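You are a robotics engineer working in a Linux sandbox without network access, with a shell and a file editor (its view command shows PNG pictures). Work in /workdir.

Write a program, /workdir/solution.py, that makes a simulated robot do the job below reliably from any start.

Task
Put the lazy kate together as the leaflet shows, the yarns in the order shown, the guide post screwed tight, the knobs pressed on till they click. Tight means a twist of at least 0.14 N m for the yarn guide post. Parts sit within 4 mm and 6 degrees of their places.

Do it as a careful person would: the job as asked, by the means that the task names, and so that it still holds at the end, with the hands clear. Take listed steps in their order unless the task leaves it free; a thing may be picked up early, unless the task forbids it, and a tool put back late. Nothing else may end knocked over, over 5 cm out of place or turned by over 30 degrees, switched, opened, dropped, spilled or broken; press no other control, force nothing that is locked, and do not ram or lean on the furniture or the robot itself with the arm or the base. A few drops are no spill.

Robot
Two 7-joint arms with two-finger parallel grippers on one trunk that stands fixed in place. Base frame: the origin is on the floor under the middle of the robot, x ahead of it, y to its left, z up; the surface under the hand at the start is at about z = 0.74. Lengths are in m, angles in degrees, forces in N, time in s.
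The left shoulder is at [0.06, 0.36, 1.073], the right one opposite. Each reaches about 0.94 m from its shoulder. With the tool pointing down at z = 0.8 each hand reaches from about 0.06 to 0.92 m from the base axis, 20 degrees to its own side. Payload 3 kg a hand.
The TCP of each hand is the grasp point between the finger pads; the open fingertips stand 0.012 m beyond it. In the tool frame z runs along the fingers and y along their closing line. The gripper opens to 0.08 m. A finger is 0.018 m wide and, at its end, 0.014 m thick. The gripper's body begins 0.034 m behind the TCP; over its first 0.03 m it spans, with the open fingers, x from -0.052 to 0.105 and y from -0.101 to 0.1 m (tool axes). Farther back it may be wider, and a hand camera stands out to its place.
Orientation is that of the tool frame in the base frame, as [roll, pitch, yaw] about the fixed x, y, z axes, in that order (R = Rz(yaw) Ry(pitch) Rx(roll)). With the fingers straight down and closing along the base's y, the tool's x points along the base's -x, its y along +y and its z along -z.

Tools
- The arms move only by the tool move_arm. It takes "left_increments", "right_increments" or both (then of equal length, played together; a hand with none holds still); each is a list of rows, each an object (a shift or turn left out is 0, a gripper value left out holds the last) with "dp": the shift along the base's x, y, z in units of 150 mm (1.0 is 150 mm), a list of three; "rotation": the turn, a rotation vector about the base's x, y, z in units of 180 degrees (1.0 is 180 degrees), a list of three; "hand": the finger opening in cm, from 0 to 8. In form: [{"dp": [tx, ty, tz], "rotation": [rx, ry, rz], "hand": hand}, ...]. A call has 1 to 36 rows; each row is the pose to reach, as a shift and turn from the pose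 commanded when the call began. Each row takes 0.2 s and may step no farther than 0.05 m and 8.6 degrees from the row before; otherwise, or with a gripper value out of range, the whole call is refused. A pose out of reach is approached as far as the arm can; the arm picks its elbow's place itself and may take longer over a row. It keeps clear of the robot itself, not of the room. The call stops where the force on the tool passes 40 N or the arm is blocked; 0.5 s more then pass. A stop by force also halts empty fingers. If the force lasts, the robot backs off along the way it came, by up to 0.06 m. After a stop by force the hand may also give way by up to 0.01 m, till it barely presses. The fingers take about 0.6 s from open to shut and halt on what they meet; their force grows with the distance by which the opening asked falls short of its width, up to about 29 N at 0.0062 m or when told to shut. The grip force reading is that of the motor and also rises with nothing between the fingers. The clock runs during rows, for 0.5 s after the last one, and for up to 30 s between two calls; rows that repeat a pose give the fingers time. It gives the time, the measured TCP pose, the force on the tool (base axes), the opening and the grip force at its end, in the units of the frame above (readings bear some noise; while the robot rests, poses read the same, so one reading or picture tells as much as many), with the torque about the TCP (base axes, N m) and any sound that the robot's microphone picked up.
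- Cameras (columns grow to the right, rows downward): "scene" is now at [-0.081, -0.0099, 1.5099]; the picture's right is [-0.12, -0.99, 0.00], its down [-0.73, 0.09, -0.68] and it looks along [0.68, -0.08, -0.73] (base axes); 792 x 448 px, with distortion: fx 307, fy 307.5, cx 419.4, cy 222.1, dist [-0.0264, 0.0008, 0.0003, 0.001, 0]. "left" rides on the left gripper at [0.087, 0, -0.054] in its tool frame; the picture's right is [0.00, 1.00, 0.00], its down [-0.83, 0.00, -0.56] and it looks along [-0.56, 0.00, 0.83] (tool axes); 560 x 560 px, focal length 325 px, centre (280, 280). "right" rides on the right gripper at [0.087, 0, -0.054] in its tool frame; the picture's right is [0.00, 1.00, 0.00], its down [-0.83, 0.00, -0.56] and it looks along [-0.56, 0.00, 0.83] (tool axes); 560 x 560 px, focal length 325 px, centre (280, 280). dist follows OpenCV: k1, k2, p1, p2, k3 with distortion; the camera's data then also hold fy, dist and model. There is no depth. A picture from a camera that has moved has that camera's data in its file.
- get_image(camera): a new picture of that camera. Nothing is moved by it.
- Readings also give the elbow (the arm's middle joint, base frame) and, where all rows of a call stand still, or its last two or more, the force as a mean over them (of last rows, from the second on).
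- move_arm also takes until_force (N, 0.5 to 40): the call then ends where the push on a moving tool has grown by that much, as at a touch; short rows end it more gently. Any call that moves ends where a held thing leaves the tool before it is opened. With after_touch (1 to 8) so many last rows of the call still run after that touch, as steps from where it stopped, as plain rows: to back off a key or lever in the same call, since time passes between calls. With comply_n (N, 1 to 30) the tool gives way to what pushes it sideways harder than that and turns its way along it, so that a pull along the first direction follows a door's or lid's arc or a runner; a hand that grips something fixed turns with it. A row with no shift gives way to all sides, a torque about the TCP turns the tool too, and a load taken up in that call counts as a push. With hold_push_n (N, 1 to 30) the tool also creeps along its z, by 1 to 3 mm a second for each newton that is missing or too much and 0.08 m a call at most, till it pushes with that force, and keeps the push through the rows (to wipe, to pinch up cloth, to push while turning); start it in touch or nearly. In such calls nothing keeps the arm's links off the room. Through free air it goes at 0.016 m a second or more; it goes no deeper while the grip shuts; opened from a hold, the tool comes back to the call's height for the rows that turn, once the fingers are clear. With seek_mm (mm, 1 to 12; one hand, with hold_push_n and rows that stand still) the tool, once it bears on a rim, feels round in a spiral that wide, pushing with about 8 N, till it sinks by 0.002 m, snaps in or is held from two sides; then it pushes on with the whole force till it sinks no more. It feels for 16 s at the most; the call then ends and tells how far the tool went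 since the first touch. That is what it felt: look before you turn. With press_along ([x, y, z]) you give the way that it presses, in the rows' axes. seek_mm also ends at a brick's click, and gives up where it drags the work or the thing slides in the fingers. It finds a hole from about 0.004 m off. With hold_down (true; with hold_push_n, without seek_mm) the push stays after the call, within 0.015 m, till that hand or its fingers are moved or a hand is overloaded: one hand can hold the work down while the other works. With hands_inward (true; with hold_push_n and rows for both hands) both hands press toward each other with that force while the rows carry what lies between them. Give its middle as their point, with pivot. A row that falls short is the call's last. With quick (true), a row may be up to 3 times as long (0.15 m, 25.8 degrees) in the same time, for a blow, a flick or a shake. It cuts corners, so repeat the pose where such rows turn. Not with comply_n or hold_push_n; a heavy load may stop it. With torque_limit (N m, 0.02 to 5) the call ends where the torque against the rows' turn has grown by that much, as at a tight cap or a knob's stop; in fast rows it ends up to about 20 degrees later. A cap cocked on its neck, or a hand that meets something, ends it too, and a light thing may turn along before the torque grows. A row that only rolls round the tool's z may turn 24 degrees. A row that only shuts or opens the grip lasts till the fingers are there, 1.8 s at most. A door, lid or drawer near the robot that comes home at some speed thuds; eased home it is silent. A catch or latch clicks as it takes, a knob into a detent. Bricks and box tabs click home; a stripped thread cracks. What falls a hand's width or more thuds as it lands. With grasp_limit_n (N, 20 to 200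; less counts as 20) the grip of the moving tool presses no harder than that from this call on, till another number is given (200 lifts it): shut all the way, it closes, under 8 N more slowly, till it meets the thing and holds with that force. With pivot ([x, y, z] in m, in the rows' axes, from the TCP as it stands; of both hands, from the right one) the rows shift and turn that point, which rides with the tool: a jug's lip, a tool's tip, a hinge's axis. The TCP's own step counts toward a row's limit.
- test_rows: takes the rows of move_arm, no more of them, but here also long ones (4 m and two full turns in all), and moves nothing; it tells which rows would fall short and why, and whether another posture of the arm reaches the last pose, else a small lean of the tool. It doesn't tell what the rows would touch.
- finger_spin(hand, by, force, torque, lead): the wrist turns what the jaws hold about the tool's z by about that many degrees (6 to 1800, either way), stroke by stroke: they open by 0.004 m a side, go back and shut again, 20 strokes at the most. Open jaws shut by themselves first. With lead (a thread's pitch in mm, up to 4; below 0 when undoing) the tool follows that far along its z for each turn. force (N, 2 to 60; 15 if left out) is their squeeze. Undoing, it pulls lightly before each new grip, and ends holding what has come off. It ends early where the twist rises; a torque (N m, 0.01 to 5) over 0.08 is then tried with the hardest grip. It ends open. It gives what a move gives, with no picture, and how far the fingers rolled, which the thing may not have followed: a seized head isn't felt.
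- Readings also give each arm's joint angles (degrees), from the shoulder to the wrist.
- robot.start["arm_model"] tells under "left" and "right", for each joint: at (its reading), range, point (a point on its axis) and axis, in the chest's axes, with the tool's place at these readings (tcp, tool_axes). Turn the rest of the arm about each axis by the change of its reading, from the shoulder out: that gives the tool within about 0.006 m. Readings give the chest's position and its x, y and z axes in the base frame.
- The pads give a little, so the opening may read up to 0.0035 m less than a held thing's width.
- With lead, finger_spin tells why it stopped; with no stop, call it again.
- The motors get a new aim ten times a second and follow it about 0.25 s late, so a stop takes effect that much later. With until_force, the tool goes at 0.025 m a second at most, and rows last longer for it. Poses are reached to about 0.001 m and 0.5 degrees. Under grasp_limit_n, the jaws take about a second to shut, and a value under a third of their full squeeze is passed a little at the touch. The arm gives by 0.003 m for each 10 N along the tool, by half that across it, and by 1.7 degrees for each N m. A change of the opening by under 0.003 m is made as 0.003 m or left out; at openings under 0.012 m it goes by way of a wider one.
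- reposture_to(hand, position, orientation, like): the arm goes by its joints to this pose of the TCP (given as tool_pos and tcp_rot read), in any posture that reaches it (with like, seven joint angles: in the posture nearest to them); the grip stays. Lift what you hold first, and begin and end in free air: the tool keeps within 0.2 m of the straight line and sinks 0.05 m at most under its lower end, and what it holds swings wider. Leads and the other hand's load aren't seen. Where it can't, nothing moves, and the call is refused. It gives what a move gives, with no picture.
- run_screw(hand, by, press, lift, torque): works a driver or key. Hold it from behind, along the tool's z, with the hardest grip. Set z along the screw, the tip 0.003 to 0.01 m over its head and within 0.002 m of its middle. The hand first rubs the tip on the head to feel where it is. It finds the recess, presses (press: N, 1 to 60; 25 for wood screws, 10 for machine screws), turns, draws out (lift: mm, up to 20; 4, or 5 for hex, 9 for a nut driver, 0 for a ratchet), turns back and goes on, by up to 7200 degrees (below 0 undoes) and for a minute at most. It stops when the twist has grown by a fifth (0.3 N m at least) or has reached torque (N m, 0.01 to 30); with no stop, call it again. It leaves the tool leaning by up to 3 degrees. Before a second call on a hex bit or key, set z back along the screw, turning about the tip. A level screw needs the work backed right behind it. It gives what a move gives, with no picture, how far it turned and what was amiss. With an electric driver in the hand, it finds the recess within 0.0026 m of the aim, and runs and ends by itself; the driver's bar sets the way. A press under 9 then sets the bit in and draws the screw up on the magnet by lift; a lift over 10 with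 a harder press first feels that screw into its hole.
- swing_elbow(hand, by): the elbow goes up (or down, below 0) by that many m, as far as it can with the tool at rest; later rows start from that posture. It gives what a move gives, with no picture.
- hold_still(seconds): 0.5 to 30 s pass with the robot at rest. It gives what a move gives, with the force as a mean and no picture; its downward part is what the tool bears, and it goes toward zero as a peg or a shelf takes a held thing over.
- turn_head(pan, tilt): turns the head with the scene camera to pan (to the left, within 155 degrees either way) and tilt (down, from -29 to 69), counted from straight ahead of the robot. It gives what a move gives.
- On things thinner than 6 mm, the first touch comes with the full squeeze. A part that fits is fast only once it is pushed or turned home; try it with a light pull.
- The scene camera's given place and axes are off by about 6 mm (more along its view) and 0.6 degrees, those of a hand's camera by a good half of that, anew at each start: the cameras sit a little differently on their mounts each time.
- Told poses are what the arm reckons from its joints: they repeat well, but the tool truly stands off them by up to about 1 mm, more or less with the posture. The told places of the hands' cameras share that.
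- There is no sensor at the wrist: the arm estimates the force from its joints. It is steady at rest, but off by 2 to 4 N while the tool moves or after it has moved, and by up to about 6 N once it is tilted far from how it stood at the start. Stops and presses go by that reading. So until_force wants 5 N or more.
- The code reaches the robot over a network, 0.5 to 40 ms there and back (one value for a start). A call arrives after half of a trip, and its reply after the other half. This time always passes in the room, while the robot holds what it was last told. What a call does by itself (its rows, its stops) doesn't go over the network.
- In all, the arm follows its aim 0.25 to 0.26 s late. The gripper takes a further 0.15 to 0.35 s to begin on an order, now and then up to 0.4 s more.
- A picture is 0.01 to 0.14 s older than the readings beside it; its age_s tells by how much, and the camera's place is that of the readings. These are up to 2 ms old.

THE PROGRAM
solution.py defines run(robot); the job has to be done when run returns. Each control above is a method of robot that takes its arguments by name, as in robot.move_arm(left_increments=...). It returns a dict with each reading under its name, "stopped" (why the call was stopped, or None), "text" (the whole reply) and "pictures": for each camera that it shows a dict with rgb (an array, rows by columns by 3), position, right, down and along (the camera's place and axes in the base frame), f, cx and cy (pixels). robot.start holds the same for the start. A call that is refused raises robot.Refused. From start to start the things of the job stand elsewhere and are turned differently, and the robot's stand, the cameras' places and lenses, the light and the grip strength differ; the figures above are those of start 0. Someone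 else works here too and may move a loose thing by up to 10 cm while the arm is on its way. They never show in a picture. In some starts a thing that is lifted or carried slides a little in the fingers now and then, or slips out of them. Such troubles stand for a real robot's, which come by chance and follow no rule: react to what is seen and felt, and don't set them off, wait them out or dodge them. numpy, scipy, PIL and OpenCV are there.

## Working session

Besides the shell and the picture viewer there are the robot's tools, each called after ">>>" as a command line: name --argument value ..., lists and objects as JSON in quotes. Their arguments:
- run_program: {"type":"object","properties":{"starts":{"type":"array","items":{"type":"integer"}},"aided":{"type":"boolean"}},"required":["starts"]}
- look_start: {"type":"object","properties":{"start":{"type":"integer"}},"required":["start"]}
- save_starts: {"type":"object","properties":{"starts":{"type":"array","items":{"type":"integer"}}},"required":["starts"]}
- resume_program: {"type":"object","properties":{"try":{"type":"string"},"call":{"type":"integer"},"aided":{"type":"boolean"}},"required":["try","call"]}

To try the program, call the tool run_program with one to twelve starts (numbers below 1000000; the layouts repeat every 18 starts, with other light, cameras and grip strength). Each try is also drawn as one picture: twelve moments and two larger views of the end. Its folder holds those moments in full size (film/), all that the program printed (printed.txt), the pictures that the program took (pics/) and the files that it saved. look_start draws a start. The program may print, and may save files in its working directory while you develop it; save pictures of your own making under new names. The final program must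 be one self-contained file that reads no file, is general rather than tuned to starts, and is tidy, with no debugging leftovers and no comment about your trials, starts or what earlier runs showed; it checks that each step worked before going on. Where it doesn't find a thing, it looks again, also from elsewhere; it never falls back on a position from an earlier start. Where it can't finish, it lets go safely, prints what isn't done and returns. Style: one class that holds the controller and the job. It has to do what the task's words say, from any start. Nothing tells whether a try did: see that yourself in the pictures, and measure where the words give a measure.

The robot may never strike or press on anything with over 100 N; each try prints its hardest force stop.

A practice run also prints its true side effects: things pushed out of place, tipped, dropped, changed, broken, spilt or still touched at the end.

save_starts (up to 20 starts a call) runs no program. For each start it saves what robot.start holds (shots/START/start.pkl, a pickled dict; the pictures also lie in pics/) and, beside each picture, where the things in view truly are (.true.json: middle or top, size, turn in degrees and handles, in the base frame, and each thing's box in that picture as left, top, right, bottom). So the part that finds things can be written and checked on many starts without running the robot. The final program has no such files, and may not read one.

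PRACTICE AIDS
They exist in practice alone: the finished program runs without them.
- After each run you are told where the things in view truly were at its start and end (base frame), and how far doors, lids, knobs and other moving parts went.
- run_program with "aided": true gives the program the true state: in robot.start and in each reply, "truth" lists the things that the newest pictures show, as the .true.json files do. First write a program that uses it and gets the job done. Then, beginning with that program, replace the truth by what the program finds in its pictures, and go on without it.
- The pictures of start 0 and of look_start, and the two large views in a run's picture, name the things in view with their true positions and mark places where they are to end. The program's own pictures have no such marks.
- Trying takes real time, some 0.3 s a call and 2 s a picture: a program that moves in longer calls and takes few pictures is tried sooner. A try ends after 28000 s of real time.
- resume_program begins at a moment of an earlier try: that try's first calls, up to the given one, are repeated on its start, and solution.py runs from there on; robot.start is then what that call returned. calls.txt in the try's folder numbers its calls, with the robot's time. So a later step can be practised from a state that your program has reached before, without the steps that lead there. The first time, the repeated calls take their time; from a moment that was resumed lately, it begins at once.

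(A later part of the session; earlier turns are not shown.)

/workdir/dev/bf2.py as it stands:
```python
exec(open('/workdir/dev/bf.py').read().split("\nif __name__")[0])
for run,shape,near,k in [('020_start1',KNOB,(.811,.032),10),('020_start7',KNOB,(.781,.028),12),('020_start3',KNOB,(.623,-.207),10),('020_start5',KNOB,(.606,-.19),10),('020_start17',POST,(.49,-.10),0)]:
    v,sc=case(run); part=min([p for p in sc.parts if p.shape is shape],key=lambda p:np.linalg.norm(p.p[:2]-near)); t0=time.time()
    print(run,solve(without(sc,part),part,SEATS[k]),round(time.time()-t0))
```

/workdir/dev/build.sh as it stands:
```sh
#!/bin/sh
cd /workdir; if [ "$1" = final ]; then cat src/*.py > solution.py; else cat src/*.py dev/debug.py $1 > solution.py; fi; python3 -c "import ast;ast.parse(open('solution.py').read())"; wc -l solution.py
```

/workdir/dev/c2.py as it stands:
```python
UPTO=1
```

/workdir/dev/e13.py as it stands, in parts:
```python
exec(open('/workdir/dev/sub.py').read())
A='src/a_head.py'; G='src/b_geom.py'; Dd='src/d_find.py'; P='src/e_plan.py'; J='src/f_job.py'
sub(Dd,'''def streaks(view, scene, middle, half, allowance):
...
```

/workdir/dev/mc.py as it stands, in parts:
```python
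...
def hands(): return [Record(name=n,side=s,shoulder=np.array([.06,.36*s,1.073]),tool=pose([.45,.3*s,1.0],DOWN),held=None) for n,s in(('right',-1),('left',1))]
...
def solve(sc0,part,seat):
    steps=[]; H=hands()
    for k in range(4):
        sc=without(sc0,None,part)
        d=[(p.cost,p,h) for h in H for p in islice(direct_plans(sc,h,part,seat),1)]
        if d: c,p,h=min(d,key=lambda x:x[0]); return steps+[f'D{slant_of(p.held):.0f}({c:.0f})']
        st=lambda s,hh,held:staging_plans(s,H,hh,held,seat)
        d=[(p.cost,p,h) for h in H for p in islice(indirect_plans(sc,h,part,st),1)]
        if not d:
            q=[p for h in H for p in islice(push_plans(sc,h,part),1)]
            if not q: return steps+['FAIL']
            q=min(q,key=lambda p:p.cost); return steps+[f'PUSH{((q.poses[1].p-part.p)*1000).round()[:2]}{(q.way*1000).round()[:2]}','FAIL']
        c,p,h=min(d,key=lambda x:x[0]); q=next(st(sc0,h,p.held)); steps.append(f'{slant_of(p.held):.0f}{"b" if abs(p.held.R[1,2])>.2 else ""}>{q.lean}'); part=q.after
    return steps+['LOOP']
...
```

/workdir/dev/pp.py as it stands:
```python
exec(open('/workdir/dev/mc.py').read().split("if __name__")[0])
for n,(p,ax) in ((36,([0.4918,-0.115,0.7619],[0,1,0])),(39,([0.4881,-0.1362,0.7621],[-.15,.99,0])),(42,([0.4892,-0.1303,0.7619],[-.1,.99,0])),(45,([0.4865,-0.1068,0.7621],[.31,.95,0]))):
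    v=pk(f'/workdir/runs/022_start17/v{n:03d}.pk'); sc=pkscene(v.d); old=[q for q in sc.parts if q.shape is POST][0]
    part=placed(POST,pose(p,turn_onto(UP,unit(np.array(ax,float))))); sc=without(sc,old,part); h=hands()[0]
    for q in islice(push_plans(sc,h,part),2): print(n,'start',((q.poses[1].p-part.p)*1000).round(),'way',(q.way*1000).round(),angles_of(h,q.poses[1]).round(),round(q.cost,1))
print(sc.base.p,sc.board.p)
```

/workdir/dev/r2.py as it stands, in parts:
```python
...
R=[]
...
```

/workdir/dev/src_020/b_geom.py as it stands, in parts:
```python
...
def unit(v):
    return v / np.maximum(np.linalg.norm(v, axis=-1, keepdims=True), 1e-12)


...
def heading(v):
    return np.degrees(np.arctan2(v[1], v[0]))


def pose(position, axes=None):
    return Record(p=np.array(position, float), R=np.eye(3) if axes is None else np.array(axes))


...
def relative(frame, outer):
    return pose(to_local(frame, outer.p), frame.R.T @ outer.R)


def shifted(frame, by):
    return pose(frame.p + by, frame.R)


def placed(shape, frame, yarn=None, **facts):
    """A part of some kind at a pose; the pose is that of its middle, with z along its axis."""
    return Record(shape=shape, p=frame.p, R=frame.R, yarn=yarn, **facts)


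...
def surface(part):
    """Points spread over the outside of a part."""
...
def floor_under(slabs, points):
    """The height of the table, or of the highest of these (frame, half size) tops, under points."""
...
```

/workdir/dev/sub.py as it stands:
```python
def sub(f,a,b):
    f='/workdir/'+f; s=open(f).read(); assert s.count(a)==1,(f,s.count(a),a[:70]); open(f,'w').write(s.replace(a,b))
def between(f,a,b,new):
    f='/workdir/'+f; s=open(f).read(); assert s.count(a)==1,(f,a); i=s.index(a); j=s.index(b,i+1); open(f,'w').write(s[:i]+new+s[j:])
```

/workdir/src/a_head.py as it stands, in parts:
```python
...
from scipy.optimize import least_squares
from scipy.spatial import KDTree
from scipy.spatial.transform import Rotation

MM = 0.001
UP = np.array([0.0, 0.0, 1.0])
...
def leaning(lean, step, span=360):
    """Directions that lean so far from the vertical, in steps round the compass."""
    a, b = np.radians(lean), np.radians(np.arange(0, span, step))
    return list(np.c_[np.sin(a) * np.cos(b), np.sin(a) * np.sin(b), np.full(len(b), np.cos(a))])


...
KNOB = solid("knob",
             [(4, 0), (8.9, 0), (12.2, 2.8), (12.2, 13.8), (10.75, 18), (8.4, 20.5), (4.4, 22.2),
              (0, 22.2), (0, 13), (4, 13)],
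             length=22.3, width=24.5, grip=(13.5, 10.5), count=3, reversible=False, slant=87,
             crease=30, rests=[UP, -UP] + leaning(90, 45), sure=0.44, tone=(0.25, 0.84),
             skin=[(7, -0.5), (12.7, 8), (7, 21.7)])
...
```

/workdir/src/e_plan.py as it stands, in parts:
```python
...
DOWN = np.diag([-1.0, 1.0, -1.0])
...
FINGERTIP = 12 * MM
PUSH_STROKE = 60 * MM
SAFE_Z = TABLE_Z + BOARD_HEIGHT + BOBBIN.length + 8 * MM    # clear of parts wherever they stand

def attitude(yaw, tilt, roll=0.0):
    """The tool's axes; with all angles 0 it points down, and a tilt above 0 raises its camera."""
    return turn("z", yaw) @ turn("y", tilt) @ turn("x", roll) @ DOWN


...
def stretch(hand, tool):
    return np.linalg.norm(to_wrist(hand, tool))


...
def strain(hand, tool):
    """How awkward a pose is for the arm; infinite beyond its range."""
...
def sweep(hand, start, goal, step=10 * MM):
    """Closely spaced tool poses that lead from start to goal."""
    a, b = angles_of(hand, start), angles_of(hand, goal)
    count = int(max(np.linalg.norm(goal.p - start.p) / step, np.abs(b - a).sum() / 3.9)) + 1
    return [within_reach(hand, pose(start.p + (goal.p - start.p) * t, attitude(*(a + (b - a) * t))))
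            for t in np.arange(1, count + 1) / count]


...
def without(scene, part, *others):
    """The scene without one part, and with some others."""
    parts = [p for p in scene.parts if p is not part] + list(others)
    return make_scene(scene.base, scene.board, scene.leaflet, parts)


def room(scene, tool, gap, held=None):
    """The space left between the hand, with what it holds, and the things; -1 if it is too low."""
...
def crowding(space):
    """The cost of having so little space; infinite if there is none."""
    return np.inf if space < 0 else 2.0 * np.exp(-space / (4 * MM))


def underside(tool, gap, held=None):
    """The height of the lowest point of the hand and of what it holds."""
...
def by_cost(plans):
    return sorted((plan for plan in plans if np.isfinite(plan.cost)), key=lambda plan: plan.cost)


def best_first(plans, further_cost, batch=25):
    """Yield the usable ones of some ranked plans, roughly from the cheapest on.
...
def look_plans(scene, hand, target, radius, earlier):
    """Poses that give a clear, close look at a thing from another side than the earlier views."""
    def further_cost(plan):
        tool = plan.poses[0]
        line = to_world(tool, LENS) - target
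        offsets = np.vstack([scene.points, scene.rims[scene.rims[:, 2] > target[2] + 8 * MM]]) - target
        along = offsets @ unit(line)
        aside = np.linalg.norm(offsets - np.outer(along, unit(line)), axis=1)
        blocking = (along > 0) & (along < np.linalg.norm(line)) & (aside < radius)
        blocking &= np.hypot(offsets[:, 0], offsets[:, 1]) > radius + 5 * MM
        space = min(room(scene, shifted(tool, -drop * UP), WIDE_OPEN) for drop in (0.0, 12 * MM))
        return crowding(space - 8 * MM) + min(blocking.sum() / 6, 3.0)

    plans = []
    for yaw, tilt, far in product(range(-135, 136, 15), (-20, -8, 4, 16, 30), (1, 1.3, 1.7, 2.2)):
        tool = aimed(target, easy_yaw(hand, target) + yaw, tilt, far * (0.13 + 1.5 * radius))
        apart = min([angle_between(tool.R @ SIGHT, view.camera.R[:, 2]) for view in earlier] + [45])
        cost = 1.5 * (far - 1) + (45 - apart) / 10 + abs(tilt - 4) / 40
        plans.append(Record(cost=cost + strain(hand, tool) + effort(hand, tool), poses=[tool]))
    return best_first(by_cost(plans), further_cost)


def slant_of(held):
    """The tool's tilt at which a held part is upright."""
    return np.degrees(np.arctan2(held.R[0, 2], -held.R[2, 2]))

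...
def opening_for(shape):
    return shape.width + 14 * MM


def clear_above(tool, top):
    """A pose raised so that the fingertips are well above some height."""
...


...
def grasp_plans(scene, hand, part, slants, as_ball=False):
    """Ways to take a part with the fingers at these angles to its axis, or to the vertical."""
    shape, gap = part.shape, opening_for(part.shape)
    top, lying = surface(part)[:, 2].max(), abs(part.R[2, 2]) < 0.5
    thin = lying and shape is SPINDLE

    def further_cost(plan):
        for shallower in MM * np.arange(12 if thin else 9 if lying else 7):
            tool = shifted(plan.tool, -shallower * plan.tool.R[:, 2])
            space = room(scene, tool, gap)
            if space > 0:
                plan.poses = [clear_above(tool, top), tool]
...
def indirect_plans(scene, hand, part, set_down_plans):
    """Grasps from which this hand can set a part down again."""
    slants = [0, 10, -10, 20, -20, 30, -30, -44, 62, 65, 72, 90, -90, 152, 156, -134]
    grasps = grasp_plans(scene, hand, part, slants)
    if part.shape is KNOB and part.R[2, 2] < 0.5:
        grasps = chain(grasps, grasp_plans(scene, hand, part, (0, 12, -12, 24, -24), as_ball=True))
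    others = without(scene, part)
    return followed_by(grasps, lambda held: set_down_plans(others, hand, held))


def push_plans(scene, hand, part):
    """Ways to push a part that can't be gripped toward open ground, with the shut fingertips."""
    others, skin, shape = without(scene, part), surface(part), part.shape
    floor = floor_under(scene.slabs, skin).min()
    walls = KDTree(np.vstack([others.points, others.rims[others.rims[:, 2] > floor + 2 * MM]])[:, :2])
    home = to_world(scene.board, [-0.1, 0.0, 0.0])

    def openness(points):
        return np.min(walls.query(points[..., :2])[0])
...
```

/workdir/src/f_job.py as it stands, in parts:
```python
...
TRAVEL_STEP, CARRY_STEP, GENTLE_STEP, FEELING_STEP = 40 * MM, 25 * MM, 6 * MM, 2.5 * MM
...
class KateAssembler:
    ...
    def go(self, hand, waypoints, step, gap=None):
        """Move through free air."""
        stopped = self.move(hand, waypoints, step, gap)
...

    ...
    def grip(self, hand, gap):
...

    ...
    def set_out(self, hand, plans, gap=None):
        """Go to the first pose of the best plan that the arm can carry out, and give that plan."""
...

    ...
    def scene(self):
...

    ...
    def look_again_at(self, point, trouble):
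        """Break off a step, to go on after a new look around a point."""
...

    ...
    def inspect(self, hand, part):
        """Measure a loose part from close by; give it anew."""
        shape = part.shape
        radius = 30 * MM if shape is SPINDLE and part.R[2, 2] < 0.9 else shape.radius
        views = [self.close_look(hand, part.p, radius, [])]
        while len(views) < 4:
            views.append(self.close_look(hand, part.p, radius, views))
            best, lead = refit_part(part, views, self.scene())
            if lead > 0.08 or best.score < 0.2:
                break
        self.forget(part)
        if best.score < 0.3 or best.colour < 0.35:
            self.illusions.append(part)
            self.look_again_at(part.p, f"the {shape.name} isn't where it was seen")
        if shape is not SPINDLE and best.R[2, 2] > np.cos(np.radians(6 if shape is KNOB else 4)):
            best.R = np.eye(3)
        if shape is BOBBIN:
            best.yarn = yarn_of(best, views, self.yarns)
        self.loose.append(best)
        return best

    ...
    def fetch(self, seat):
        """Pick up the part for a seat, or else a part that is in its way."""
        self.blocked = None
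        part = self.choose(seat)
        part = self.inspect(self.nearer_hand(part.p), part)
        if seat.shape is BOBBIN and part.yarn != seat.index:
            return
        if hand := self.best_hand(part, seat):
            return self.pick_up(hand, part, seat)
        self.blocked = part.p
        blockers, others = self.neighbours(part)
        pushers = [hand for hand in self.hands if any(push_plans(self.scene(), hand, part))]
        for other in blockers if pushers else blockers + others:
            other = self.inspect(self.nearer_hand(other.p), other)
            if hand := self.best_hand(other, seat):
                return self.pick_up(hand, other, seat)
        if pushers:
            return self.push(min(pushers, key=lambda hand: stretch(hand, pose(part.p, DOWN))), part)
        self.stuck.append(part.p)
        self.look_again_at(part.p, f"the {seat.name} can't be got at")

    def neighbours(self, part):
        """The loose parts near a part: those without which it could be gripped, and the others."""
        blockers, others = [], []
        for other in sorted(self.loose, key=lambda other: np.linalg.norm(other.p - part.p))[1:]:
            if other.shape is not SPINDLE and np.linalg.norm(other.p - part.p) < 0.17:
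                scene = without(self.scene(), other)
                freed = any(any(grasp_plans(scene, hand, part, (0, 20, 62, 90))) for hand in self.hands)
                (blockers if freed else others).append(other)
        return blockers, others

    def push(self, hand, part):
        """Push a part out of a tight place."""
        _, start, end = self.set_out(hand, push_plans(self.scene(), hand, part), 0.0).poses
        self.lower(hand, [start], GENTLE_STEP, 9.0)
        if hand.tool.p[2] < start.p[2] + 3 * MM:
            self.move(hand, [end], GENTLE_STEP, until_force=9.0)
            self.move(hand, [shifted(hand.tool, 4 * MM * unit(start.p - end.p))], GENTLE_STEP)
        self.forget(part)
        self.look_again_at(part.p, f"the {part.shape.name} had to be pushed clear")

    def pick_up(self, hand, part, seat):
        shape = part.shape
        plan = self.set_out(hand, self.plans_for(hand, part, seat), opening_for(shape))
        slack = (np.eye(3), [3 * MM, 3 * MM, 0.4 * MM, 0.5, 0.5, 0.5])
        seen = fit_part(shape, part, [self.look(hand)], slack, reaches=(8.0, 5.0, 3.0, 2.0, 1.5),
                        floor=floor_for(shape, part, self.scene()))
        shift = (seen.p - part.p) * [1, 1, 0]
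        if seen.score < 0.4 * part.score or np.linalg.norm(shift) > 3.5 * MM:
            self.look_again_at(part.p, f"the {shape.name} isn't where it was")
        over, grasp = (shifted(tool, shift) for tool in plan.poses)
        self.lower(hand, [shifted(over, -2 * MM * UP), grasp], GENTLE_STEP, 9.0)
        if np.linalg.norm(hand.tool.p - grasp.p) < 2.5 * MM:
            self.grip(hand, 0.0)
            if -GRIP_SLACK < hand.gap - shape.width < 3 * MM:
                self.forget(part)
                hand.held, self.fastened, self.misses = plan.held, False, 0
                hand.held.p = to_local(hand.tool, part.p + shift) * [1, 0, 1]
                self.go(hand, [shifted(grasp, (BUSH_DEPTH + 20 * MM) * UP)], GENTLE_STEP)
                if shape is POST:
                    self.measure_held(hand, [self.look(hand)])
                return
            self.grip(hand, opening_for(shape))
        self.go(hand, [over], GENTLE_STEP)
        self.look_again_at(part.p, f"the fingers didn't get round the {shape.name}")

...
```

```bash
cd /workdir && python3 - <<'E'
s=open('src/e_plan.py').read()
i=s.index('def push_plans(')
s=s[:i]+'''def can_be_gripped(scene, hands, part):
    return any(any(grasp_plans(scene, hand, part, (0, 20, -20, 62, 90))) for hand in hands)


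def open_ways(scene, hands, part):
    """Straight shifts that take a part to where it can be gripped, past what stands around it."""
    others, skin = without(scene, part), surface(part)
    floor = floor_under(scene.slabs, skin).min()
    walls = KDTree(np.vstack([others.points, others.rims[others.rims[:, 2] > floor + 2 * MM]])[:, :2])

    def space(shift):
        return walls.query((skin + shift)[:, :2])[0].min()

    rolls = abs(part.R[2, 2]) < 0.5 and part.shape.length > 2 * part.shape.radius
    for direction in np.array(leaning(90, 15)) @ scene.base.R.T:
        if rolls and abs(direction @ part.R[:, 2]) < 0.85:
            continue
        for shift in np.outer(np.arange(10, 220, 10) * MM, direction):
            if space(shift) < min(space(0.0), 4 * MM) - 2 * MM:
                break
            there = placed(part.shape, shifted(part, shift))
            if can_be_gripped(without(scene, part, there), hands, there):
                yield shift + 20 * MM * direction
                break


def push_plans(scene, hand, part, ways):
    """Strokes of the shut fingertips that push a part along one of these ways."""
    others, skin = without(scene, part), surface(part)
    middle = np.r_[part.p[:2], floor_under(scene.slabs, skin).min() + FINGERTIP + 3 * MM]

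    def further_cost(plan):
        behind = -np.min((skin - part.p) @ unit(plan.way))
        for back in behind + np.arange(12, 40, 3) * MM:
            start = shifted(plan.tool, -back * unit(plan.way))
            if room(scene, start, 0.0) > 2 * MM:
                plan.poses = [clear_above(start, skin[:, 2].max()), start, shifted(start, plan.way)]
                cost = crowding(room(others, plan.poses[2], 0.0))
                cost += sum(strain(hand, tool) for tool in plan.poses[1:])
                for tool in sweep(hand, *plan.poses[1:]) if cost < np.inf else ():
                    if room(others, tool, 0.0) < 0.5 * MM:
                        return np.inf
                return cost + back / (10 * MM)
        return np.inf

    plans = [Record(cost=np.linalg.norm(way) / (30 * MM) + abs(aside) / 3 + abs(tilt) / 20, way=way,
                    tool=pose(middle + aside * MM * unit(np.cross(UP, way)),
                              attitude(heading(way) + yaw, tilt)))
             for way, aside, yaw, tilt in product(ways, (0, 4, -4, 8, -8), range(0, 360, 90),
                                                  (0, 10, -10, 25, -25))]
    return best_first(by_cost(plans), further_cost)
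'''
s=s.replace("PUSH_STROKE = 60 * MM\n","")
open('src/e_plan.py','w').write(s)
exec(open('dev/sub.py').read())
sub('src/f_job.py','''        pushers = [hand for hand in self.hands if any(push_plans(self.scene(), hand, part))]
''','''        ways = list(open_ways(self.scene(), self.hands, part))
        pushers = [hand for hand in self.hands if any(push_plans(self.scene(), hand, part, ways))]
''')
sub('src/f_job.py','''            return self.push(min(pushers, key=lambda hand: stretch(hand, pose(part.p, DOWN))), part)
''','''            hand = min(pushers, key=lambda hand: stretch(hand, pose(part.p, DOWN)))
            return self.push(hand, part, ways)
''')
sub('src/f_job.py','''                scene = without(self.scene(), other)
                freed = any(any(grasp_plans(scene, hand, part, (0, 20, 62, 90))) for hand in self.hands)
''','''                freed = can_be_gripped(without(self.scene(), other), self.hands, part)
''')
sub('src/f_job.py','''    def push(self, hand, part):
        """Push a part out of a tight place."""
        _, start, end = self.set_out(hand, push_plans(self.scene(), hand, part), 0.0).poses
''','''    def push(self, hand, part, ways):
        """Push a part out of a tight place."""
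        _, start, end = self.set_out(hand, push_plans(self.scene(), hand, part, ways), 0.0).poses
''')
sub('src/f_job.py','''        self.look_again_at(part.p, f"the {part.shape.name} had to be pushed clear")
''','''        self.look_again_at(part.p + (hand.tool.p - start.p) / 2,
                           f"the {part.shape.name} had to be pushed clear")
''')
sub('dev/mc.py','''            q=[p for h in H for p in islice(push_plans(sc,h,part),1)]''','''            W=list(open_ways(sc,H,part)); q=[p for h in H for p in islice(push_plans(sc,h,part,W),1)]''')
sub('dev/mc.py','''{(q.way*1000).round()[:2]}','FAIL']''','''{(q.way*1000).round()[:2]}']''')
sub('dev/pp.py','''    for q in islice(push_plans(sc,h,part),2): print(''','''    t=time.time(); W=list(open_ways(sc,hands(),part)); print((np.array(W)*1000).round()[:,:2].tolist() if W else W,round(time.time()-t))
    for q in islice(push_plans(sc,h,part,W),2): print(''')
E
time timeout 550 python3 dev/pp.py; timeout 400 python3 dev/bf2.py
```

```text
[[101.0, 172.0], [45.0, 164.0], [1.0, 170.0], [-28.0, 106.0], [-34.0, 61.0], [-36.0, -60.0], [-27.0, -96.0]] 4
36 start [ -1. -61.   2.] way [  1. 170.   0.] [-0. -0.  0.] 11.9
36 start [ -1. -61.   2.] way [  1. 170.   0.] [180.  -0.   0.] 12.3
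[[53.0, 193.0], [2.0, 190.0], [-23.0, 87.0], [-30.0, 52.0], [-24.0, -87.0], [-2.0, -200.0]] 3
39 start [ -1. -62.   1.] way [  2. 190.   0.] [-0. -0.  0.] 12.8
39 start [ -1. -62.   1.] way [  2. 190.   0.] [180.  -0.   0.] 13.2
[[51.0, 183.0], [2.0, 180.0], [-23.0, 87.0], [-30.0, 52.0], [-24.0, -87.0]] 3
42 start [ -1. -62.   2.] way [  2. 180.   0.] [-0. -0.  0.] 12.4
42 start [ -1. -62.   2.] way [  2. 180.   0.] [180.  -0.   0.] 12.8
[[101.0, 172.0], [45.0, 164.0], [2.0, 180.0], [-36.0, -35.0], [-36.0, -60.0], [-27.0, -96.0]] 3
45 start [ -1. -63.   1.] way [  2. 180.   0.] [-0. -0.  0.] 12.6
45 start [ -1. -63.   1.] way [  2. 180.   0.] [180.  -0.   0.] 13.0
[ 0.57631542 -0.12078187  0.77772661] [ 0.59602288 -0.12183887  0.74859455]
020_start1 ['FAIL'] 24
020_start7 ['-90b>85', 'D82(11)'] 3
020_start3 ['FAIL'] 13
020_start5 ['FAIL'] 32
020_start17 ['PUSH[ -0. -61.][  1. 170.]'] 6
real	0m17.303s
user	0m17.404s
sys	0m0.068s
```

```bash
cd /workdir && python3 - <<'E'
exec(open('dev/sub.py').read())
sub('src/e_plan.py','''    def space(shift):
        return walls.query((skin + shift)[:, :2])[0].min()
''','''    def share_at_walls(points):
        return np.mean((walls.query(points[:, :2])[0] < 2 * MM)
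                       | (floor_under(scene.slabs, points) > floor + 2 * MM))
''')
sub('src/e_plan.py','''            if space(shift) < min(space(0.0), 4 * MM) - 2 * MM:
''','''            if share_at_walls(skin + shift) > share_at_walls(skin) + 0.04:
''')
sub('src/e_plan.py','''    shape, gap = part.shape, opening_for(part.shape)
    top, lying''','''    shape = part.shape
    top, lying''')
sub('src/e_plan.py','''    def further_cost(plan):
        for shallower in MM * np.arange(12 if thin else 9 if lying else 7):
            tool = shifted(plan.tool, -shallower * plan.tool.R[:, 2])
            space = room(scene, tool, gap)
            if space > 0:
                plan.poses = [clear_above(tool, top), tool]
                plan.held = placed(shape, relative(tool, plan.frame), part.yarn)
                if min(room(scene, p, gap) for p in sweep(hand, tool, plan.poses[0])) > 0:
                    return shallower / (4 * MM) + crowding(space)
            elif -1 < space < -6 * MM:
                break
        return np.inf
''','''    def cost_with(plan, gap):
        for shallower in MM * np.arange(12 if thin else 9 if lying else 7):
            tool = shifted(plan.tool, -shallower * plan.tool.R[:, 2])
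            space = room(scene, tool, gap)
            if space > 0:
                plan.poses, plan.gap = [clear_above(tool, top), tool], gap
                plan.held = placed(shape, relative(tool, plan.frame), part.yarn)
                if min(room(scene, p, gap) for p in sweep(hand, tool, plan.poses[0])) > 0:
                    return shallower / (4 * MM) + crowding(space)
            elif -1 < space < -6 * MM:
                break
        return np.inf

    def further_cost(plan):
        cost = cost_with(plan, opening_for(shape))
        return cost if cost < np.inf else 3.0 + cost_with(plan, shape.width + 8 * MM)
''')
sub('src/f_job.py','''        over, grasp = (shifted(tool, shift) for tool in plan.poses)
''','''        over, grasp = (shifted(tool, shift) for tool in plan.poses)
        if plan.gap < opening_for(shape):
            self.grip(hand, plan.gap)
''')
sub('src/f_job.py','''                return
            self.grip(hand, opening_for(shape))
        self.go(hand, [over], GENTLE_STEP)''','''                return
            self.grip(hand, plan.gap)
        self.go(hand, [over], GENTLE_STEP)''')
E
time timeout 550 python3 dev/pp.py; timeout 400 python3 dev/bf2.py; timeout 200 python3 dev/bf.py | head -2 | cut -c1-400
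```

```text
[[-23.0, 87.0], [-30.0, 52.0], [-36.0, -60.0], [-24.0, -87.0]] 2
[[2.0, 180.0], [-20.0, 77.0], [-25.0, 44.0], [-21.0, -77.0]] 2
39 start [ -1. -62.   1.] way [  2. 180.   0.] [-0. -0.  0.] 12.4
39 start [ -1. -62.   1.] way [  2. 180.   0.] [180.  -0.   0.] 12.9
[[-20.0, 77.0], [-25.0, 44.0], [-21.0, -77.0]] 2
[[-36.0, -35.0], [-30.0, -52.0], [-24.0, -87.0]] 1
[ 0.57631542 -0.12078187  0.77772661] [ 0.59602288 -0.12183887  0.74859455]
020_start1 ['FAIL'] 7
020_start7 ['-90b>85', 'D82(11)'] 4
020_start3 ['FAIL'] 14
020_start5 ['FAIL'] 49
020_start17 ['FAIL'] 3
020_start1 [0.811 0.032 0.757] [-0.31  0.37  0.88] leaflet [ 0.895 -0.022  0.875]
5 [(350, -10, 0, 0, 5, np.float64(0.707), np.float64(0.1)), (0, -10, 0, 0, 5, np.float64(0.709), np.float64(1.1)), (10, -10, 0, 0, 5, np.float64(0.711), np.float64(0.7)), (0, -10, 0, -6, 5, np.float64(0.714), np.float64(-1.4)), (0, -10, 15, 0, 5, np.float64(0.719), np.float64(-1.2))]
real	0m8.337s
user	0m8.452s
sys	0m0.046s
```

```bash
cd /workdir && python3 - <<'E'
exec(open('dev/sub.py').read())
between('src/e_plan.py','def open_ways(','''    rolls = abs(''','''def open_ways(scene, hands, part):
    """Straight shifts that take a part to where it can be gripped, with no step up on the way."""
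    skin = surface(part)
    floor = floor_under(scene.slabs, skin).min()

    def share_in_walls(points):
        return np.mean(floor_under(scene.slabs, points) > floor + 2 * MM)

''')
sub('src/e_plan.py','share_at_walls(skin + shift) > share_at_walls(skin) + 0.04','share_in_walls(skin + shift) > share_in_walls(skin) + 0.04')
sub('src/e_plan.py','''    if part.shape is KNOB and part.R[2, 2] < 0.5:
        grasps = chain(grasps, grasp_plans(scene, hand, part, (0, 12, -12, 24, -24), as_ball=True))
''','''    if part.shape is KNOB and part.R[2, 2] < 0.97:
        grasps = chain(grasps, grasp_plans(scene, hand, part, range(-28, 29, 4), as_ball=True))
''')
sub('src/a_head.py','from scipy.spatial import KDTree\n','')
E
sed -n '/^def open_ways/,/^def push_plans/p' src/e_plan.py; time timeout 550 python3 dev/pp.py; timeout 400 python3 dev/bf2.py
```

```text
def open_ways(scene, hands, part):
    """Straight shifts that take a part to where it can be gripped, with no step up on the way."""
    skin = surface(part)
    floor = floor_under(scene.slabs, skin).min()

    def share_in_walls(points):
        return np.mean(floor_under(scene.slabs, points) > floor + 2 * MM)

    rolls = abs(part.R[2, 2]) < 0.5 and part.shape.length > 2 * part.shape.radius
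    for direction in np.array(leaning(90, 15)) @ scene.base.R.T:
        if rolls and abs(direction @ part.R[:, 2]) < 0.85:
            continue
        for shift in np.outer(np.arange(10, 220, 10) * MM, direction):
            if share_in_walls(skin + shift) > share_in_walls(skin) + 0.04:
                break
            there = placed(part.shape, shifted(part, shift))
            if can_be_gripped(without(scene, part, there), hands, there):
                yield shift + 20 * MM * direction
                break


def push_plans(scene, hand, part, ways):
[[1.0, 170.0], [-23.0, 87.0], [-30.0, 52.0], [-36.0, -60.0], [-24.0, -87.0]] 2
36 start [ -1. -61.   2.] way [  1. 170.   0.] [-0. -0.  0.] 11.9
36 start [ -1. -61.   2.] way [  1. 170.   0.] [180.  -0.   0.] 12.3
[[2.0, 180.0], [-20.0, 77.0], [-25.0, 44.0], [-21.0, -77.0], [-2.0, -200.0]] 2
39 start [ -1. -62.   1.] way [  2. 180.   0.] [-0. -0.  0.] 12.4
39 start [ -1. -62.   1.] way [  2. 180.   0.] [180.  -0.   0.] 12.9
[[2.0, 180.0], [-20.0, 77.0], [-25.0, 44.0], [-21.0, -77.0], [-2.0, -210.0]] 2
42 start [ -1. -62.   2.] way [  2. 180.   0.] [-0. -0.  0.] 12.4
42 start [ -1. -62.   2.] way [  2. 180.   0.] [180.  -0.   0.] 12.8
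[[2.0, 180.0], [-36.0, -35.0], [-30.0, -52.0], [-24.0, -87.0]] 2
45 start [ -1. -63.   1.] way [  2. 180.   0.] [-0. -0.  0.] 12.6
45 start [ -1. -63.   1.] way [  2. 180.   0.] [180.  -0.   0.] 13.0
[ 0.57631542 -0.12078187  0.77772661] [ 0.59602288 -0.12183887  0.74859455]
020_start1 ['8b>8', 'D0(2)'] 6
020_start7 ['-90b>85', 'D82(11)'] 4
020_start3 ['FAIL'] 59
020_start5 ['FAIL'] 126
020_start17 ['PUSH[ -0. -61.][  1. 170.]'] 3
real	0m9.974s
user	0m10.094s
sys	0m0.061s
```

```bash
cd /workdir && dev/build.sh dev/c2.py
```

```text
2165 solution.py
```

>>> resume_program --try "020_start17" --call 123 --aided true

```text
start 17: the program ran to its end; ended at 696 s after 342 calls; force stops 5, the hardest at 42 N; side effects: none; picture: runs/023_start17/film.png
truly, at the start (base frame, m): steel spindle middle [0.685, 0.095, 0.814], turned -90.0 degrees; cork brake pad middle [0.458, -0.131, 0.752], turned -74.0 degrees; red yarn bobbin middle [0.641, -0.463, 0.788], turned -141.0 degrees; steel spindle middle [0.685, 0.15, 0.814], turned -90.0 degrees; cork brake pad middle [0.729, 0.214, 0.752], turned 2.0 degrees; white yarn bobbin middle [0.559, -0.448, 0.788], turned 87.0 degrees; steel spindle middle [0.685, 0.205, 0.814], turned -90.0 degrees; cork brake pad middle [0.467, 0.076, 0.752], turned -109.0 degrees; blue yarn bobbin middle [0.568, -0.335, 0.788], turned 27.0 degrees; end knob middle [0.589, 0.094, 0.759], turned -2.0 degrees; end knob middle [0.734, 0.269, 0.759], turned -82.0 degrees; end knob middle [0.627, 0.266, 0.759], turned 112.0 degrees; yarn guide post middle [0.511, -0.517, 0.761], turned -20.0 degrees; kate base middle [0.575, -0.12, 0.77], turned -90.0 degrees; grey work board middle [0.595, -0.12, 0.757], turned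 -90.0 degrees; lazy kate leaflet middle [0.884, -0.155, 0.873], turned -91.0 degrees
truly, at the end (base frame, m): steel spindle middle [0.685, 0.095, 0.814], turned -90.0 degrees; cork brake pad middle [0.46, -0.303, 0.752], turned -92.0 degrees; red yarn bobbin middle [0.641, -0.463, 0.788], turned -141.0 degrees; steel spindle middle [0.685, 0.15, 0.814], turned -90.0 degrees; cork brake pad middle [0.729, 0.214, 0.752], turned 2.0 degrees; white yarn bobbin middle [0.559, -0.448, 0.788], turned 87.0 degrees; steel spindle middle [0.685, 0.205, 0.814], turned -90.0 degrees; cork brake pad middle [0.467, 0.076, 0.752], turned -109.0 degrees; blue yarn bobbin middle [0.568, -0.335, 0.788], turned 27.0 degrees; end knob middle [0.589, 0.094, 0.759], turned -2.0 degrees; end knob middle [0.734, 0.269, 0.759], turned -82.0 degrees; end knob middle [0.627, 0.266, 0.759], turned 112.0 degrees; yarn guide post middle [0.491, -0.013, 0.761], turned 2.0 degrees
                                                                                                                                                                                                                                                                                                                                                                                                                                                                                                                                                                                                                                                                                                                                                                                                                                                                                                                                                                                                                                                                                                                                                                                                                                                                                                                                                                                                                                                                                 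                                                                                                                                                                                                                                                                                                                                                                                                                                                                                                                                                                                                                                                                                                                                                                                                                                                                                                                                   
263:the guide post isn't where it was seen; 353:the guide post had to be pushed clear; 691:Giving up: too many setbacks; 696:Not done: guide post
clock 696.2 pics 67 real 475
```

```bash
cd /workdir && grep -v "^ *$" runs/023_start17/printed.txt | sed -n '/refit 2 guide post \[0.49/,$p' | sed 's/yNone //; s/, /,/g; s/the force on the tool //' | cut -c1-200 | head -50
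```

```text
[336|37]   refit 2 guide post [0.4915,-0.115,0.7618] ax[-0.01,1.0,0.0] s0.50/0.64 err[0.4,-1.0,0.8] T91 lead 0.30
[348|37]   lower: left [-0.7,0.1,-0.6] F [0.5,0.3,-0.8] att [0.0,-0.0,-0.0] right el13
[350|37]   lower: left [0.6,-0.2,0.2] F [0.8,-0.7,-1.6] att [-0.0,0.0,-0.0] right el15
[352|37]    ! ['stopped in row 5 (right hand): changed by as much as was asked; the commanded pose now l'] [0.4921,-0.1567,0.7645] F [1.2,-0.2,-2.4] gap 0.0
Setback: the guide post had to be pushed clear
[356|37]   TRUTH moved yarn guide post [0.491,-0.1,0.761] T 91 yaw 6.0
[356|38]   spot guide post [0.4918,-0.1101,0.7598] ax[-0.02,1.0,0.04] s0.77/0.69 err[0.6,-0.1,-0.7] T91
[362|38]   lower: left [0.1,-0.0,-0.4] F [1.6,0.5,-0.4] att [30.0,4.0,0.0] right el17
[368|39]   lower: left [-0.2,-0.2,0.3] F [1.1,0.6,-1.1] att [135.0,4.0,-0.0] right el26
[368|40]   refit 2 guide post [0.4916,-0.1108,0.7618] ax[-0.0,1.0,-0.0] s0.46/0.62 err[0.5,-0.8,0.8] T91 lead 0.26
[380|40]   lower: left [-0.2,0.5,-0.5] F [1.3,1.2,-0.7] att [-0.0,-0.0,0.0] right el13
[382|40]   lower: left [0.2,-0.2,0.2] F [0.9,1.8,-0.9] att [-0.0,0.0,0.0] right el15
[384|40]    ! ['stopped in row 5 (right hand): changed by as much as was asked; the commanded pose now l'] [0.4919,-0.1519,0.7633] F [1.1,0.5,-1.9] gap 0.0
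Setback: the guide post had to be pushed clear
[388|40]   TRUTH moved yarn guide post [0.491,-0.094,0.761] T 91 yaw 2.0
[388|41]   spot guide post [0.4919,-0.104,0.7601] ax[-0.01,1.0,0.05] s0.76/0.71 err[0.7,-0.0,-0.4] T91
[394|41]   lower: left [0.4,-0.0,0.1] F [0.4,0.2,-1.4] att [31.0,4.0,0.0] right el18
[401|42]   lower: left [-0.5,-0.1,-0.2] F [2.6,-0.1,-0.9] att [166.0,4.0,-0.0] right el30
[401|43]   refit 2 guide post [0.4913,-0.1047,0.7619] ax[-0.01,1.0,-0.0] s0.44/0.53 err[0.2,-0.7,0.9] T91 lead 0.26
[414|43]   lower: left [0.3,0.4,0.2] F [1.2,-0.5,-1.9] att [0.0,-0.0,-0.0] right el13
[416|43]   lower: left [-0.3,-0.2,-0.2] F [-0.1,1.4,-0.9] att [-0.0,-0.0,-0.0] right el14
[418|43]    ! ['stopped in row 6 (right hand): passed its limit at 40 N (the readings are from after the'] [0.4927,-0.1392,0.7644] F [1.8,0.9,-1.5] gap 0.0
Setback: the guide post had to be pushed clear
[423|43]   TRUTH moved yarn guide post [0.491,-0.079,0.761] T 91 yaw 2.0
[423|44]   spot guide post [0.4922,-0.0891,0.7594] ax[-0.02,1.0,0.07] s0.74/0.69 err[1.0,-0.2,-0.9] T91
[428|44]   lower: left [0.1,-0.3,-0.4] F [0.4,-0.7,-1.1] att [32.0,4.0,0.0] right el18
[435|45]   lower: left [0.4,-0.4,0.7] F [1.3,0.9,-1.3] att [152.0,4.0,-0.0] right el29
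[435|46]   refit 2 guide post [0.4915,-0.0901,0.7619] ax[-0.01,1.0,-0.0] s0.45/0.53 err[0.4,-1.1,0.9] T91 lead 0.28
[448|46]   lower: left [0.2,0.2,0.2] F [-1.2,0.2,-0.6] att [-0.0,0.0,0.0] right el13
[450|46]   lower: left [0.1,-0.3,0.5] F [0.9,0.5,-1.1] att [0.0,0.0,-0.0] right el14
[452|46]    ! ['stopped in row 6 (right hand): passed its limit at 40 N (the readings are from after the'] [0.4922,-0.1289,0.7654] F [0.4,-0.3,-2.7] gap 0.0
Setback: the guide post had to be pushed clear
[456|46]   TRUTH moved yarn guide post [0.491,-0.074,0.761] T 91 yaw 2.0
[456|47]   spot guide post [0.4913,-0.0848,0.7597] ax[-0.02,1.0,0.06] s0.76/0.77 err[0.0,-0.8,-0.7] T91
[462|47]   lower: left [0.4,0.4,0.7] F [2.1,-0.2,0.2] att [33.0,4.0,-0.0] right el18
[469|48]   lower: left [-0.5,0.2,0.6] F [3.6,2.0,0.2] att [168.0,4.0,0.0] right el30
[469|49]   refit 2 guide post [0.4911,-0.0853,0.7617] ax[-0.01,1.0,-0.0] s0.44/0.53 err[-0.1,-1.3,0.7] T91 lead 0.26
[482|49]   lower: left [-0.2,-0.4,0.6] F [1.5,0.3,-1.2] att [-0.0,-0.0,0.0] right el13
[484|49]   lower: left [0.1,0.4,-0.0] F [3.1,1.2,-0.5] att [-0.0,-0.0,-0.0] right el14
[486|49]    ! ['stopped in row 6 (right hand): passed its limit at 42 N (the readings are from after the'] [0.4916,-0.1218,0.7657] F [1.0,1.2,-2.3] gap 0.0004
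Setback: the guide post had to be pushed clear
[491|49]   TRUTH moved yarn guide post [0.49,-0.063,0.761] T 91 yaw 3.0
[491|50]   spot guide post [0.492,-0.0726,0.759] ax[-0.03,1.0,0.07] s0.73/0.73 err[1.6,0.4,-1.3] T91
[496|50]   lower: left [0.4,0.8,0.2] F [0.7,1.5,-0.6] att [34.0,4.0,-0.0] right el18
[504|51]   lower: left [0.1,-0.2,0.4] F [1.5,1.3,-1.1] att [169.0,4.0,0.0] right el31
[504|52]   refit 2 guide post [0.4913,-0.0734,0.7618] ax[-0.02,1.0,-0.0] s0.47/0.53 err[1.1,-0.4,0.8] T91 lead 0.32
[516|52]   lower: left [-0.1,0.4,0.3] F [0.5,-0.7,-2.8] att [0.0,0.0,-0.0] right el13
[519|52]   lower: left [-0.1,-0.7,-0.6] F [1.8,2.3,-1.4] att [-0.0,-0.0,-0.0] right el15
[521|52]    ! ['stopped in row 5 (right hand): changed by as much as was asked; the commanded pose now l'] [0.4917,-0.1141,0.7635] F [0.3,1.2,-2.4] gap 0.0
Setback: the guide post had to be pushed clear
```

```bash
cd /workdir && python3 - <<'E'
exec(open('dev/sub.py').read())
between('src/e_plan.py','''    plans = [Record(cost=np.linalg.norm(way) / (30 * MM)''','''    return best_first(by_cost(plans), further_cost)
XXXX''' if 0 else '''                                                  (0, 10, -10, 25, -25))]
''','''    plans = []
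    thick = part.shape.radius > KNOB.radius     # the fingers' sloping backs would wedge it down
    for way, aside, yaw, tilt, roll in product(ways, (0, 4, -4, 8, -8, 12, -12),
                                               range(0, 360, 180 if thick else 90),
                                               (0, 10, -10, 25, -25), (0, 15, -15)):
        tool = pose(middle + aside * MM * unit(np.cross(UP, way)),
                    attitude(heading(way) + yaw, tilt, roll))
        tip_leads = tool.R[:, 2] @ unit(way)
        if tip_leads > -0.01:
            cost = abs(aside) / 3 + abs(tilt) / 20 + abs(roll) / 10 - 4.0 * thick * tip_leads
            plans.append(Record(cost=cost + np.linalg.norm(way) / (30 * MM), way=way, tool=tool))
XXXX''')
s=open('src/e_plan.py').read()
s=s.replace('''XXXX                                                  (0, 10, -10, 25, -25))]
''','')
s=s.replace('''    middle = np.r_[part.p[:2], floor_under(scene.slabs, skin).min() + FINGERTIP + 3 * MM]
''','''    floor = floor_under(scene.slabs, skin).min()
''')
s=s.replace('''        tool = pose(middle + aside * MM * unit(np.cross(UP, way)),
                    attitude(heading(way) + yaw, tilt, roll))
''','''        tool = pose(part.p + aside * MM * unit(np.cross(UP, way)),
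                    attitude(heading(way) + yaw, tilt, roll))
''')
s=s.replace('''        behind = -np.min((skin - part.p) @ unit(plan.way))
''','''        behind = -np.min((skin - part.p) @ unit(plan.way))
        tool = shifted(plan.tool, (floor + 3 * MM - underside(plan.tool, 0.0)) * UP)
''').replace('''            start = shifted(plan.tool, -back * unit(plan.way))
''','''            start = shifted(tool, -back * unit(plan.way))
''').replace('''                for tool in sweep(hand, *plan.poses[1:]) if cost < np.inf else ():
                    if room(others, tool, 0.0) < 0.5 * MM:
                        return np.inf
                return cost + back / (10 * MM)
''','''                stroke = sweep(hand, *plan.poses[1:]) if cost < np.inf else ()
                return cost if all(room(others, p, 0.0) > 0.5 * MM for p in stroke) else np.inf
''').replace('''sum(strain(hand, tool) for tool in plan.poses[1:])
                stroke''','''sum(strain(hand, p) for p in plan.poses[1:])
                stroke''')
open('src/e_plan.py','w').write(s)
E
sed -n '/^def push_plans/,$p' src/e_plan.py; time timeout 550 python3 dev/pp.py
```

```text
def push_plans(scene, hand, part, ways):
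    """Strokes of the shut fingertips that push a part along one of these ways."""
    others, skin = without(scene, part), surface(part)
    floor = floor_under(scene.slabs, skin).min()

    def further_cost(plan):
        behind = -np.min((skin - part.p) @ unit(plan.way))
        tool = shifted(plan.tool, (floor + 3 * MM - underside(plan.tool, 0.0)) * UP)
        for back in behind + np.arange(12, 40, 3) * MM:
            start = shifted(tool, -back * unit(plan.way))
            if room(scene, start, 0.0) > 2 * MM:
                plan.poses = [clear_above(start, skin[:, 2].max()), start, shifted(start, plan.way)]
                cost = crowding(room(others, plan.poses[2], 0.0))
                cost += sum(strain(hand, p) for p in plan.poses[1:])
                stroke = sweep(hand, *plan.poses[1:]) if cost < np.inf else ()
                return cost if all(room(others, p, 0.0) > 0.5 * MM for p in stroke) else np.inf
        return np.inf

    plans = []
    thick = part.shape.radius > KNOB.radius     # the fingers' sloping backs would wedge it down
    for way, aside, yaw, tilt, roll in product(ways, (0, 4, -4, 8, -8, 12, -12),
                                               range(0, 360, 180 if thick else 90),
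                                               (0, 10, -10, 25, -25), (0, 15, -15)):
        tool = pose(part.p + aside * MM * unit(np.cross(UP, way)),
                    attitude(heading(way) + yaw, tilt, roll))
        tip_leads = tool.R[:, 2] @ unit(way)
        if tip_leads > -0.01:
            cost = abs(aside) / 3 + abs(tilt) / 20 + abs(roll) / 10 - 4.0 * thick * tip_leads
            plans.append(Record(cost=cost + np.linalg.norm(way) / (30 * MM), way=way, tool=tool))
    return best_first(by_cost(plans), further_cost)
[[1.0, 170.0], [-23.0, 87.0], [-30.0, 52.0], [-36.0, -60.0], [-24.0, -87.0]] 2
36 start [ -8. -43.   5.] way [  1. 170.   0.] [ 90.  -0. -15.] 9.8
36 start [-12. -43.   6.] way [  1. 170.   0.] [ 90. -10. -15.] 11.0
[[2.0, 180.0], [-20.0, 77.0], [-25.0, 44.0], [-21.0, -77.0], [-2.0, -200.0]] 2
39 start [ -4. -44.   5.] way [  2. 180.   0.] [ 90.  -0. -15.] 8.8
39 start [-12. -44.   3.] way [  2. 180.   0.] [ 90. -10.   0.] 9.8
[[2.0, 180.0], [-20.0, 77.0], [-25.0, 44.0], [-21.0, -77.0], [-2.0, -210.0]] 2
42 start [ -4. -44.   5.] way [  2. 180.   0.] [ 90.  -0. -15.] 8.8
42 start [-12. -47.   4.] way [  2. 180.   0.] [ 90. -25.   0.] 9.6
[[2.0, 180.0], [-36.0, -35.0], [-30.0, -52.0], [-24.0, -87.0]] 2
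45 start [ -4. -45.   5.] way [  2. 180.   0.] [ 90.  -0. -15.] 9.0
45 start [-12. -48.   4.] way [  2. 180.   0.] [ 90. -25.   0.] 9.8
[ 0.57631542 -0.12078187  0.77772661] [ 0.59602288 -0.12183887  0.74859455]
real	0m9.996s
user	0m10.072s
sys	0m0.080s
```

```bash
cd /workdir && python3 - <<'E'
exec(open('dev/sub.py').read())
sub('src/e_plan.py','''        tip_leads = tool.R[:, 2] @ unit(way)
        if tip_leads > -0.01:
            cost = abs(aside) / 3 + abs(tilt) / 20 + abs(roll) / 10 - 4.0 * thick * tip_leads
''','''        if tool.R[:, 2] @ unit(way) > (0.1 if thick else -0.01):
            cost = abs(aside) / 3 + abs(tilt) / 20 + abs(roll) / 10
''')
E
dev/build.sh dev/c2.py
```

```text
2169 solution.py
```

>>> resume_program --try "020_start17" --call 123 --aided true

```text
start 17: the program ran to its end; ended at 674 s after 352 calls; force stops 0; side effects: none; picture: runs/024_start17/film.png
truly, at the start (base frame, m): steel spindle middle [0.685, 0.095, 0.814], turned -90.0 degrees; cork brake pad middle [0.458, -0.131, 0.752], turned -74.0 degrees; red yarn bobbin middle [0.641, -0.463, 0.788], turned -141.0 degrees; steel spindle middle [0.685, 0.15, 0.814], turned -90.0 degrees; cork brake pad middle [0.729, 0.214, 0.752], turned 2.0 degrees; white yarn bobbin middle [0.559, -0.448, 0.788], turned 87.0 degrees; steel spindle middle [0.685, 0.205, 0.814], turned -90.0 degrees; cork brake pad middle [0.467, 0.076, 0.752], turned -109.0 degrees; blue yarn bobbin middle [0.568, -0.335, 0.788], turned 27.0 degrees; end knob middle [0.589, 0.094, 0.759], turned -2.0 degrees; end knob middle [0.734, 0.269, 0.759], turned -82.0 degrees; end knob middle [0.627, 0.266, 0.759], turned 112.0 degrees; yarn guide post middle [0.511, -0.517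, 0.761], turned -20.0 degrees; kate base middle [0.575, -0.12, 0.77], turned -90.0 degrees; grey work board middle [0.595, -0.12, 0.757], turned -90.0 degrees; lazy kate leaflet middle [0.884, -0.155, 0.873], turned -91.0 degrees
truly, at the end (base frame, m): steel spindle middle [0.685, 0.095, 0.814], turned -90.0 degrees; cork brake pad middle [0.46, -0.303, 0.752], turned -92.0 degrees; red yarn bobbin middle [0.641, -0.463, 0.788], turned -141.0 degrees; steel spindle middle [0.685, 0.15, 0.814], turned -90.0 degrees; cork brake pad middle [0.729, 0.214, 0.752], turned 2.0 degrees; white yarn bobbin middle [0.559, -0.448, 0.788], turned 87.0 degrees; steel spindle middle [0.685, 0.205, 0.814], turned -90.0 degrees; cork brake pad middle [0.462, 0.08, 0.752], turned -102.0 degrees; blue yarn bobbin middle [0.568, -0.335, 0.788], turned 27.0 degrees; end knob middle [0.589, 0.094, 0.759], turned -2.0 degrees; end knob middle [0.734, 0.269, 0.759], turned -82.0 degrees; end knob middle [0.627, 0.266, 0.759], turned 112.0 degrees; yarn guide post middle [0.496, 0.079, 0.761], turned -4.0 degrees
                                                                                                                                                                                                                                                                                                                                                                                                                                                                                                                                                                                                                                                                                                                                                                                                                                                                                                                                                                                                                                                                                                                                                                                                                                                                                                                                 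                                                                                                                                                                                                                                                                                                                                                                                                                                                                                                                                                                                                                                                                                                                                                                                                                                                                                                                                                                                                                                  
257:the guide post isn't where it was seen; 351:the guide post had to be pushed clear; 392:the fingers didn't get round the guide post; 669:Giving up: too many setbacks; 674:Not done: guide post
clock 674.4 pics 75 real 548
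```

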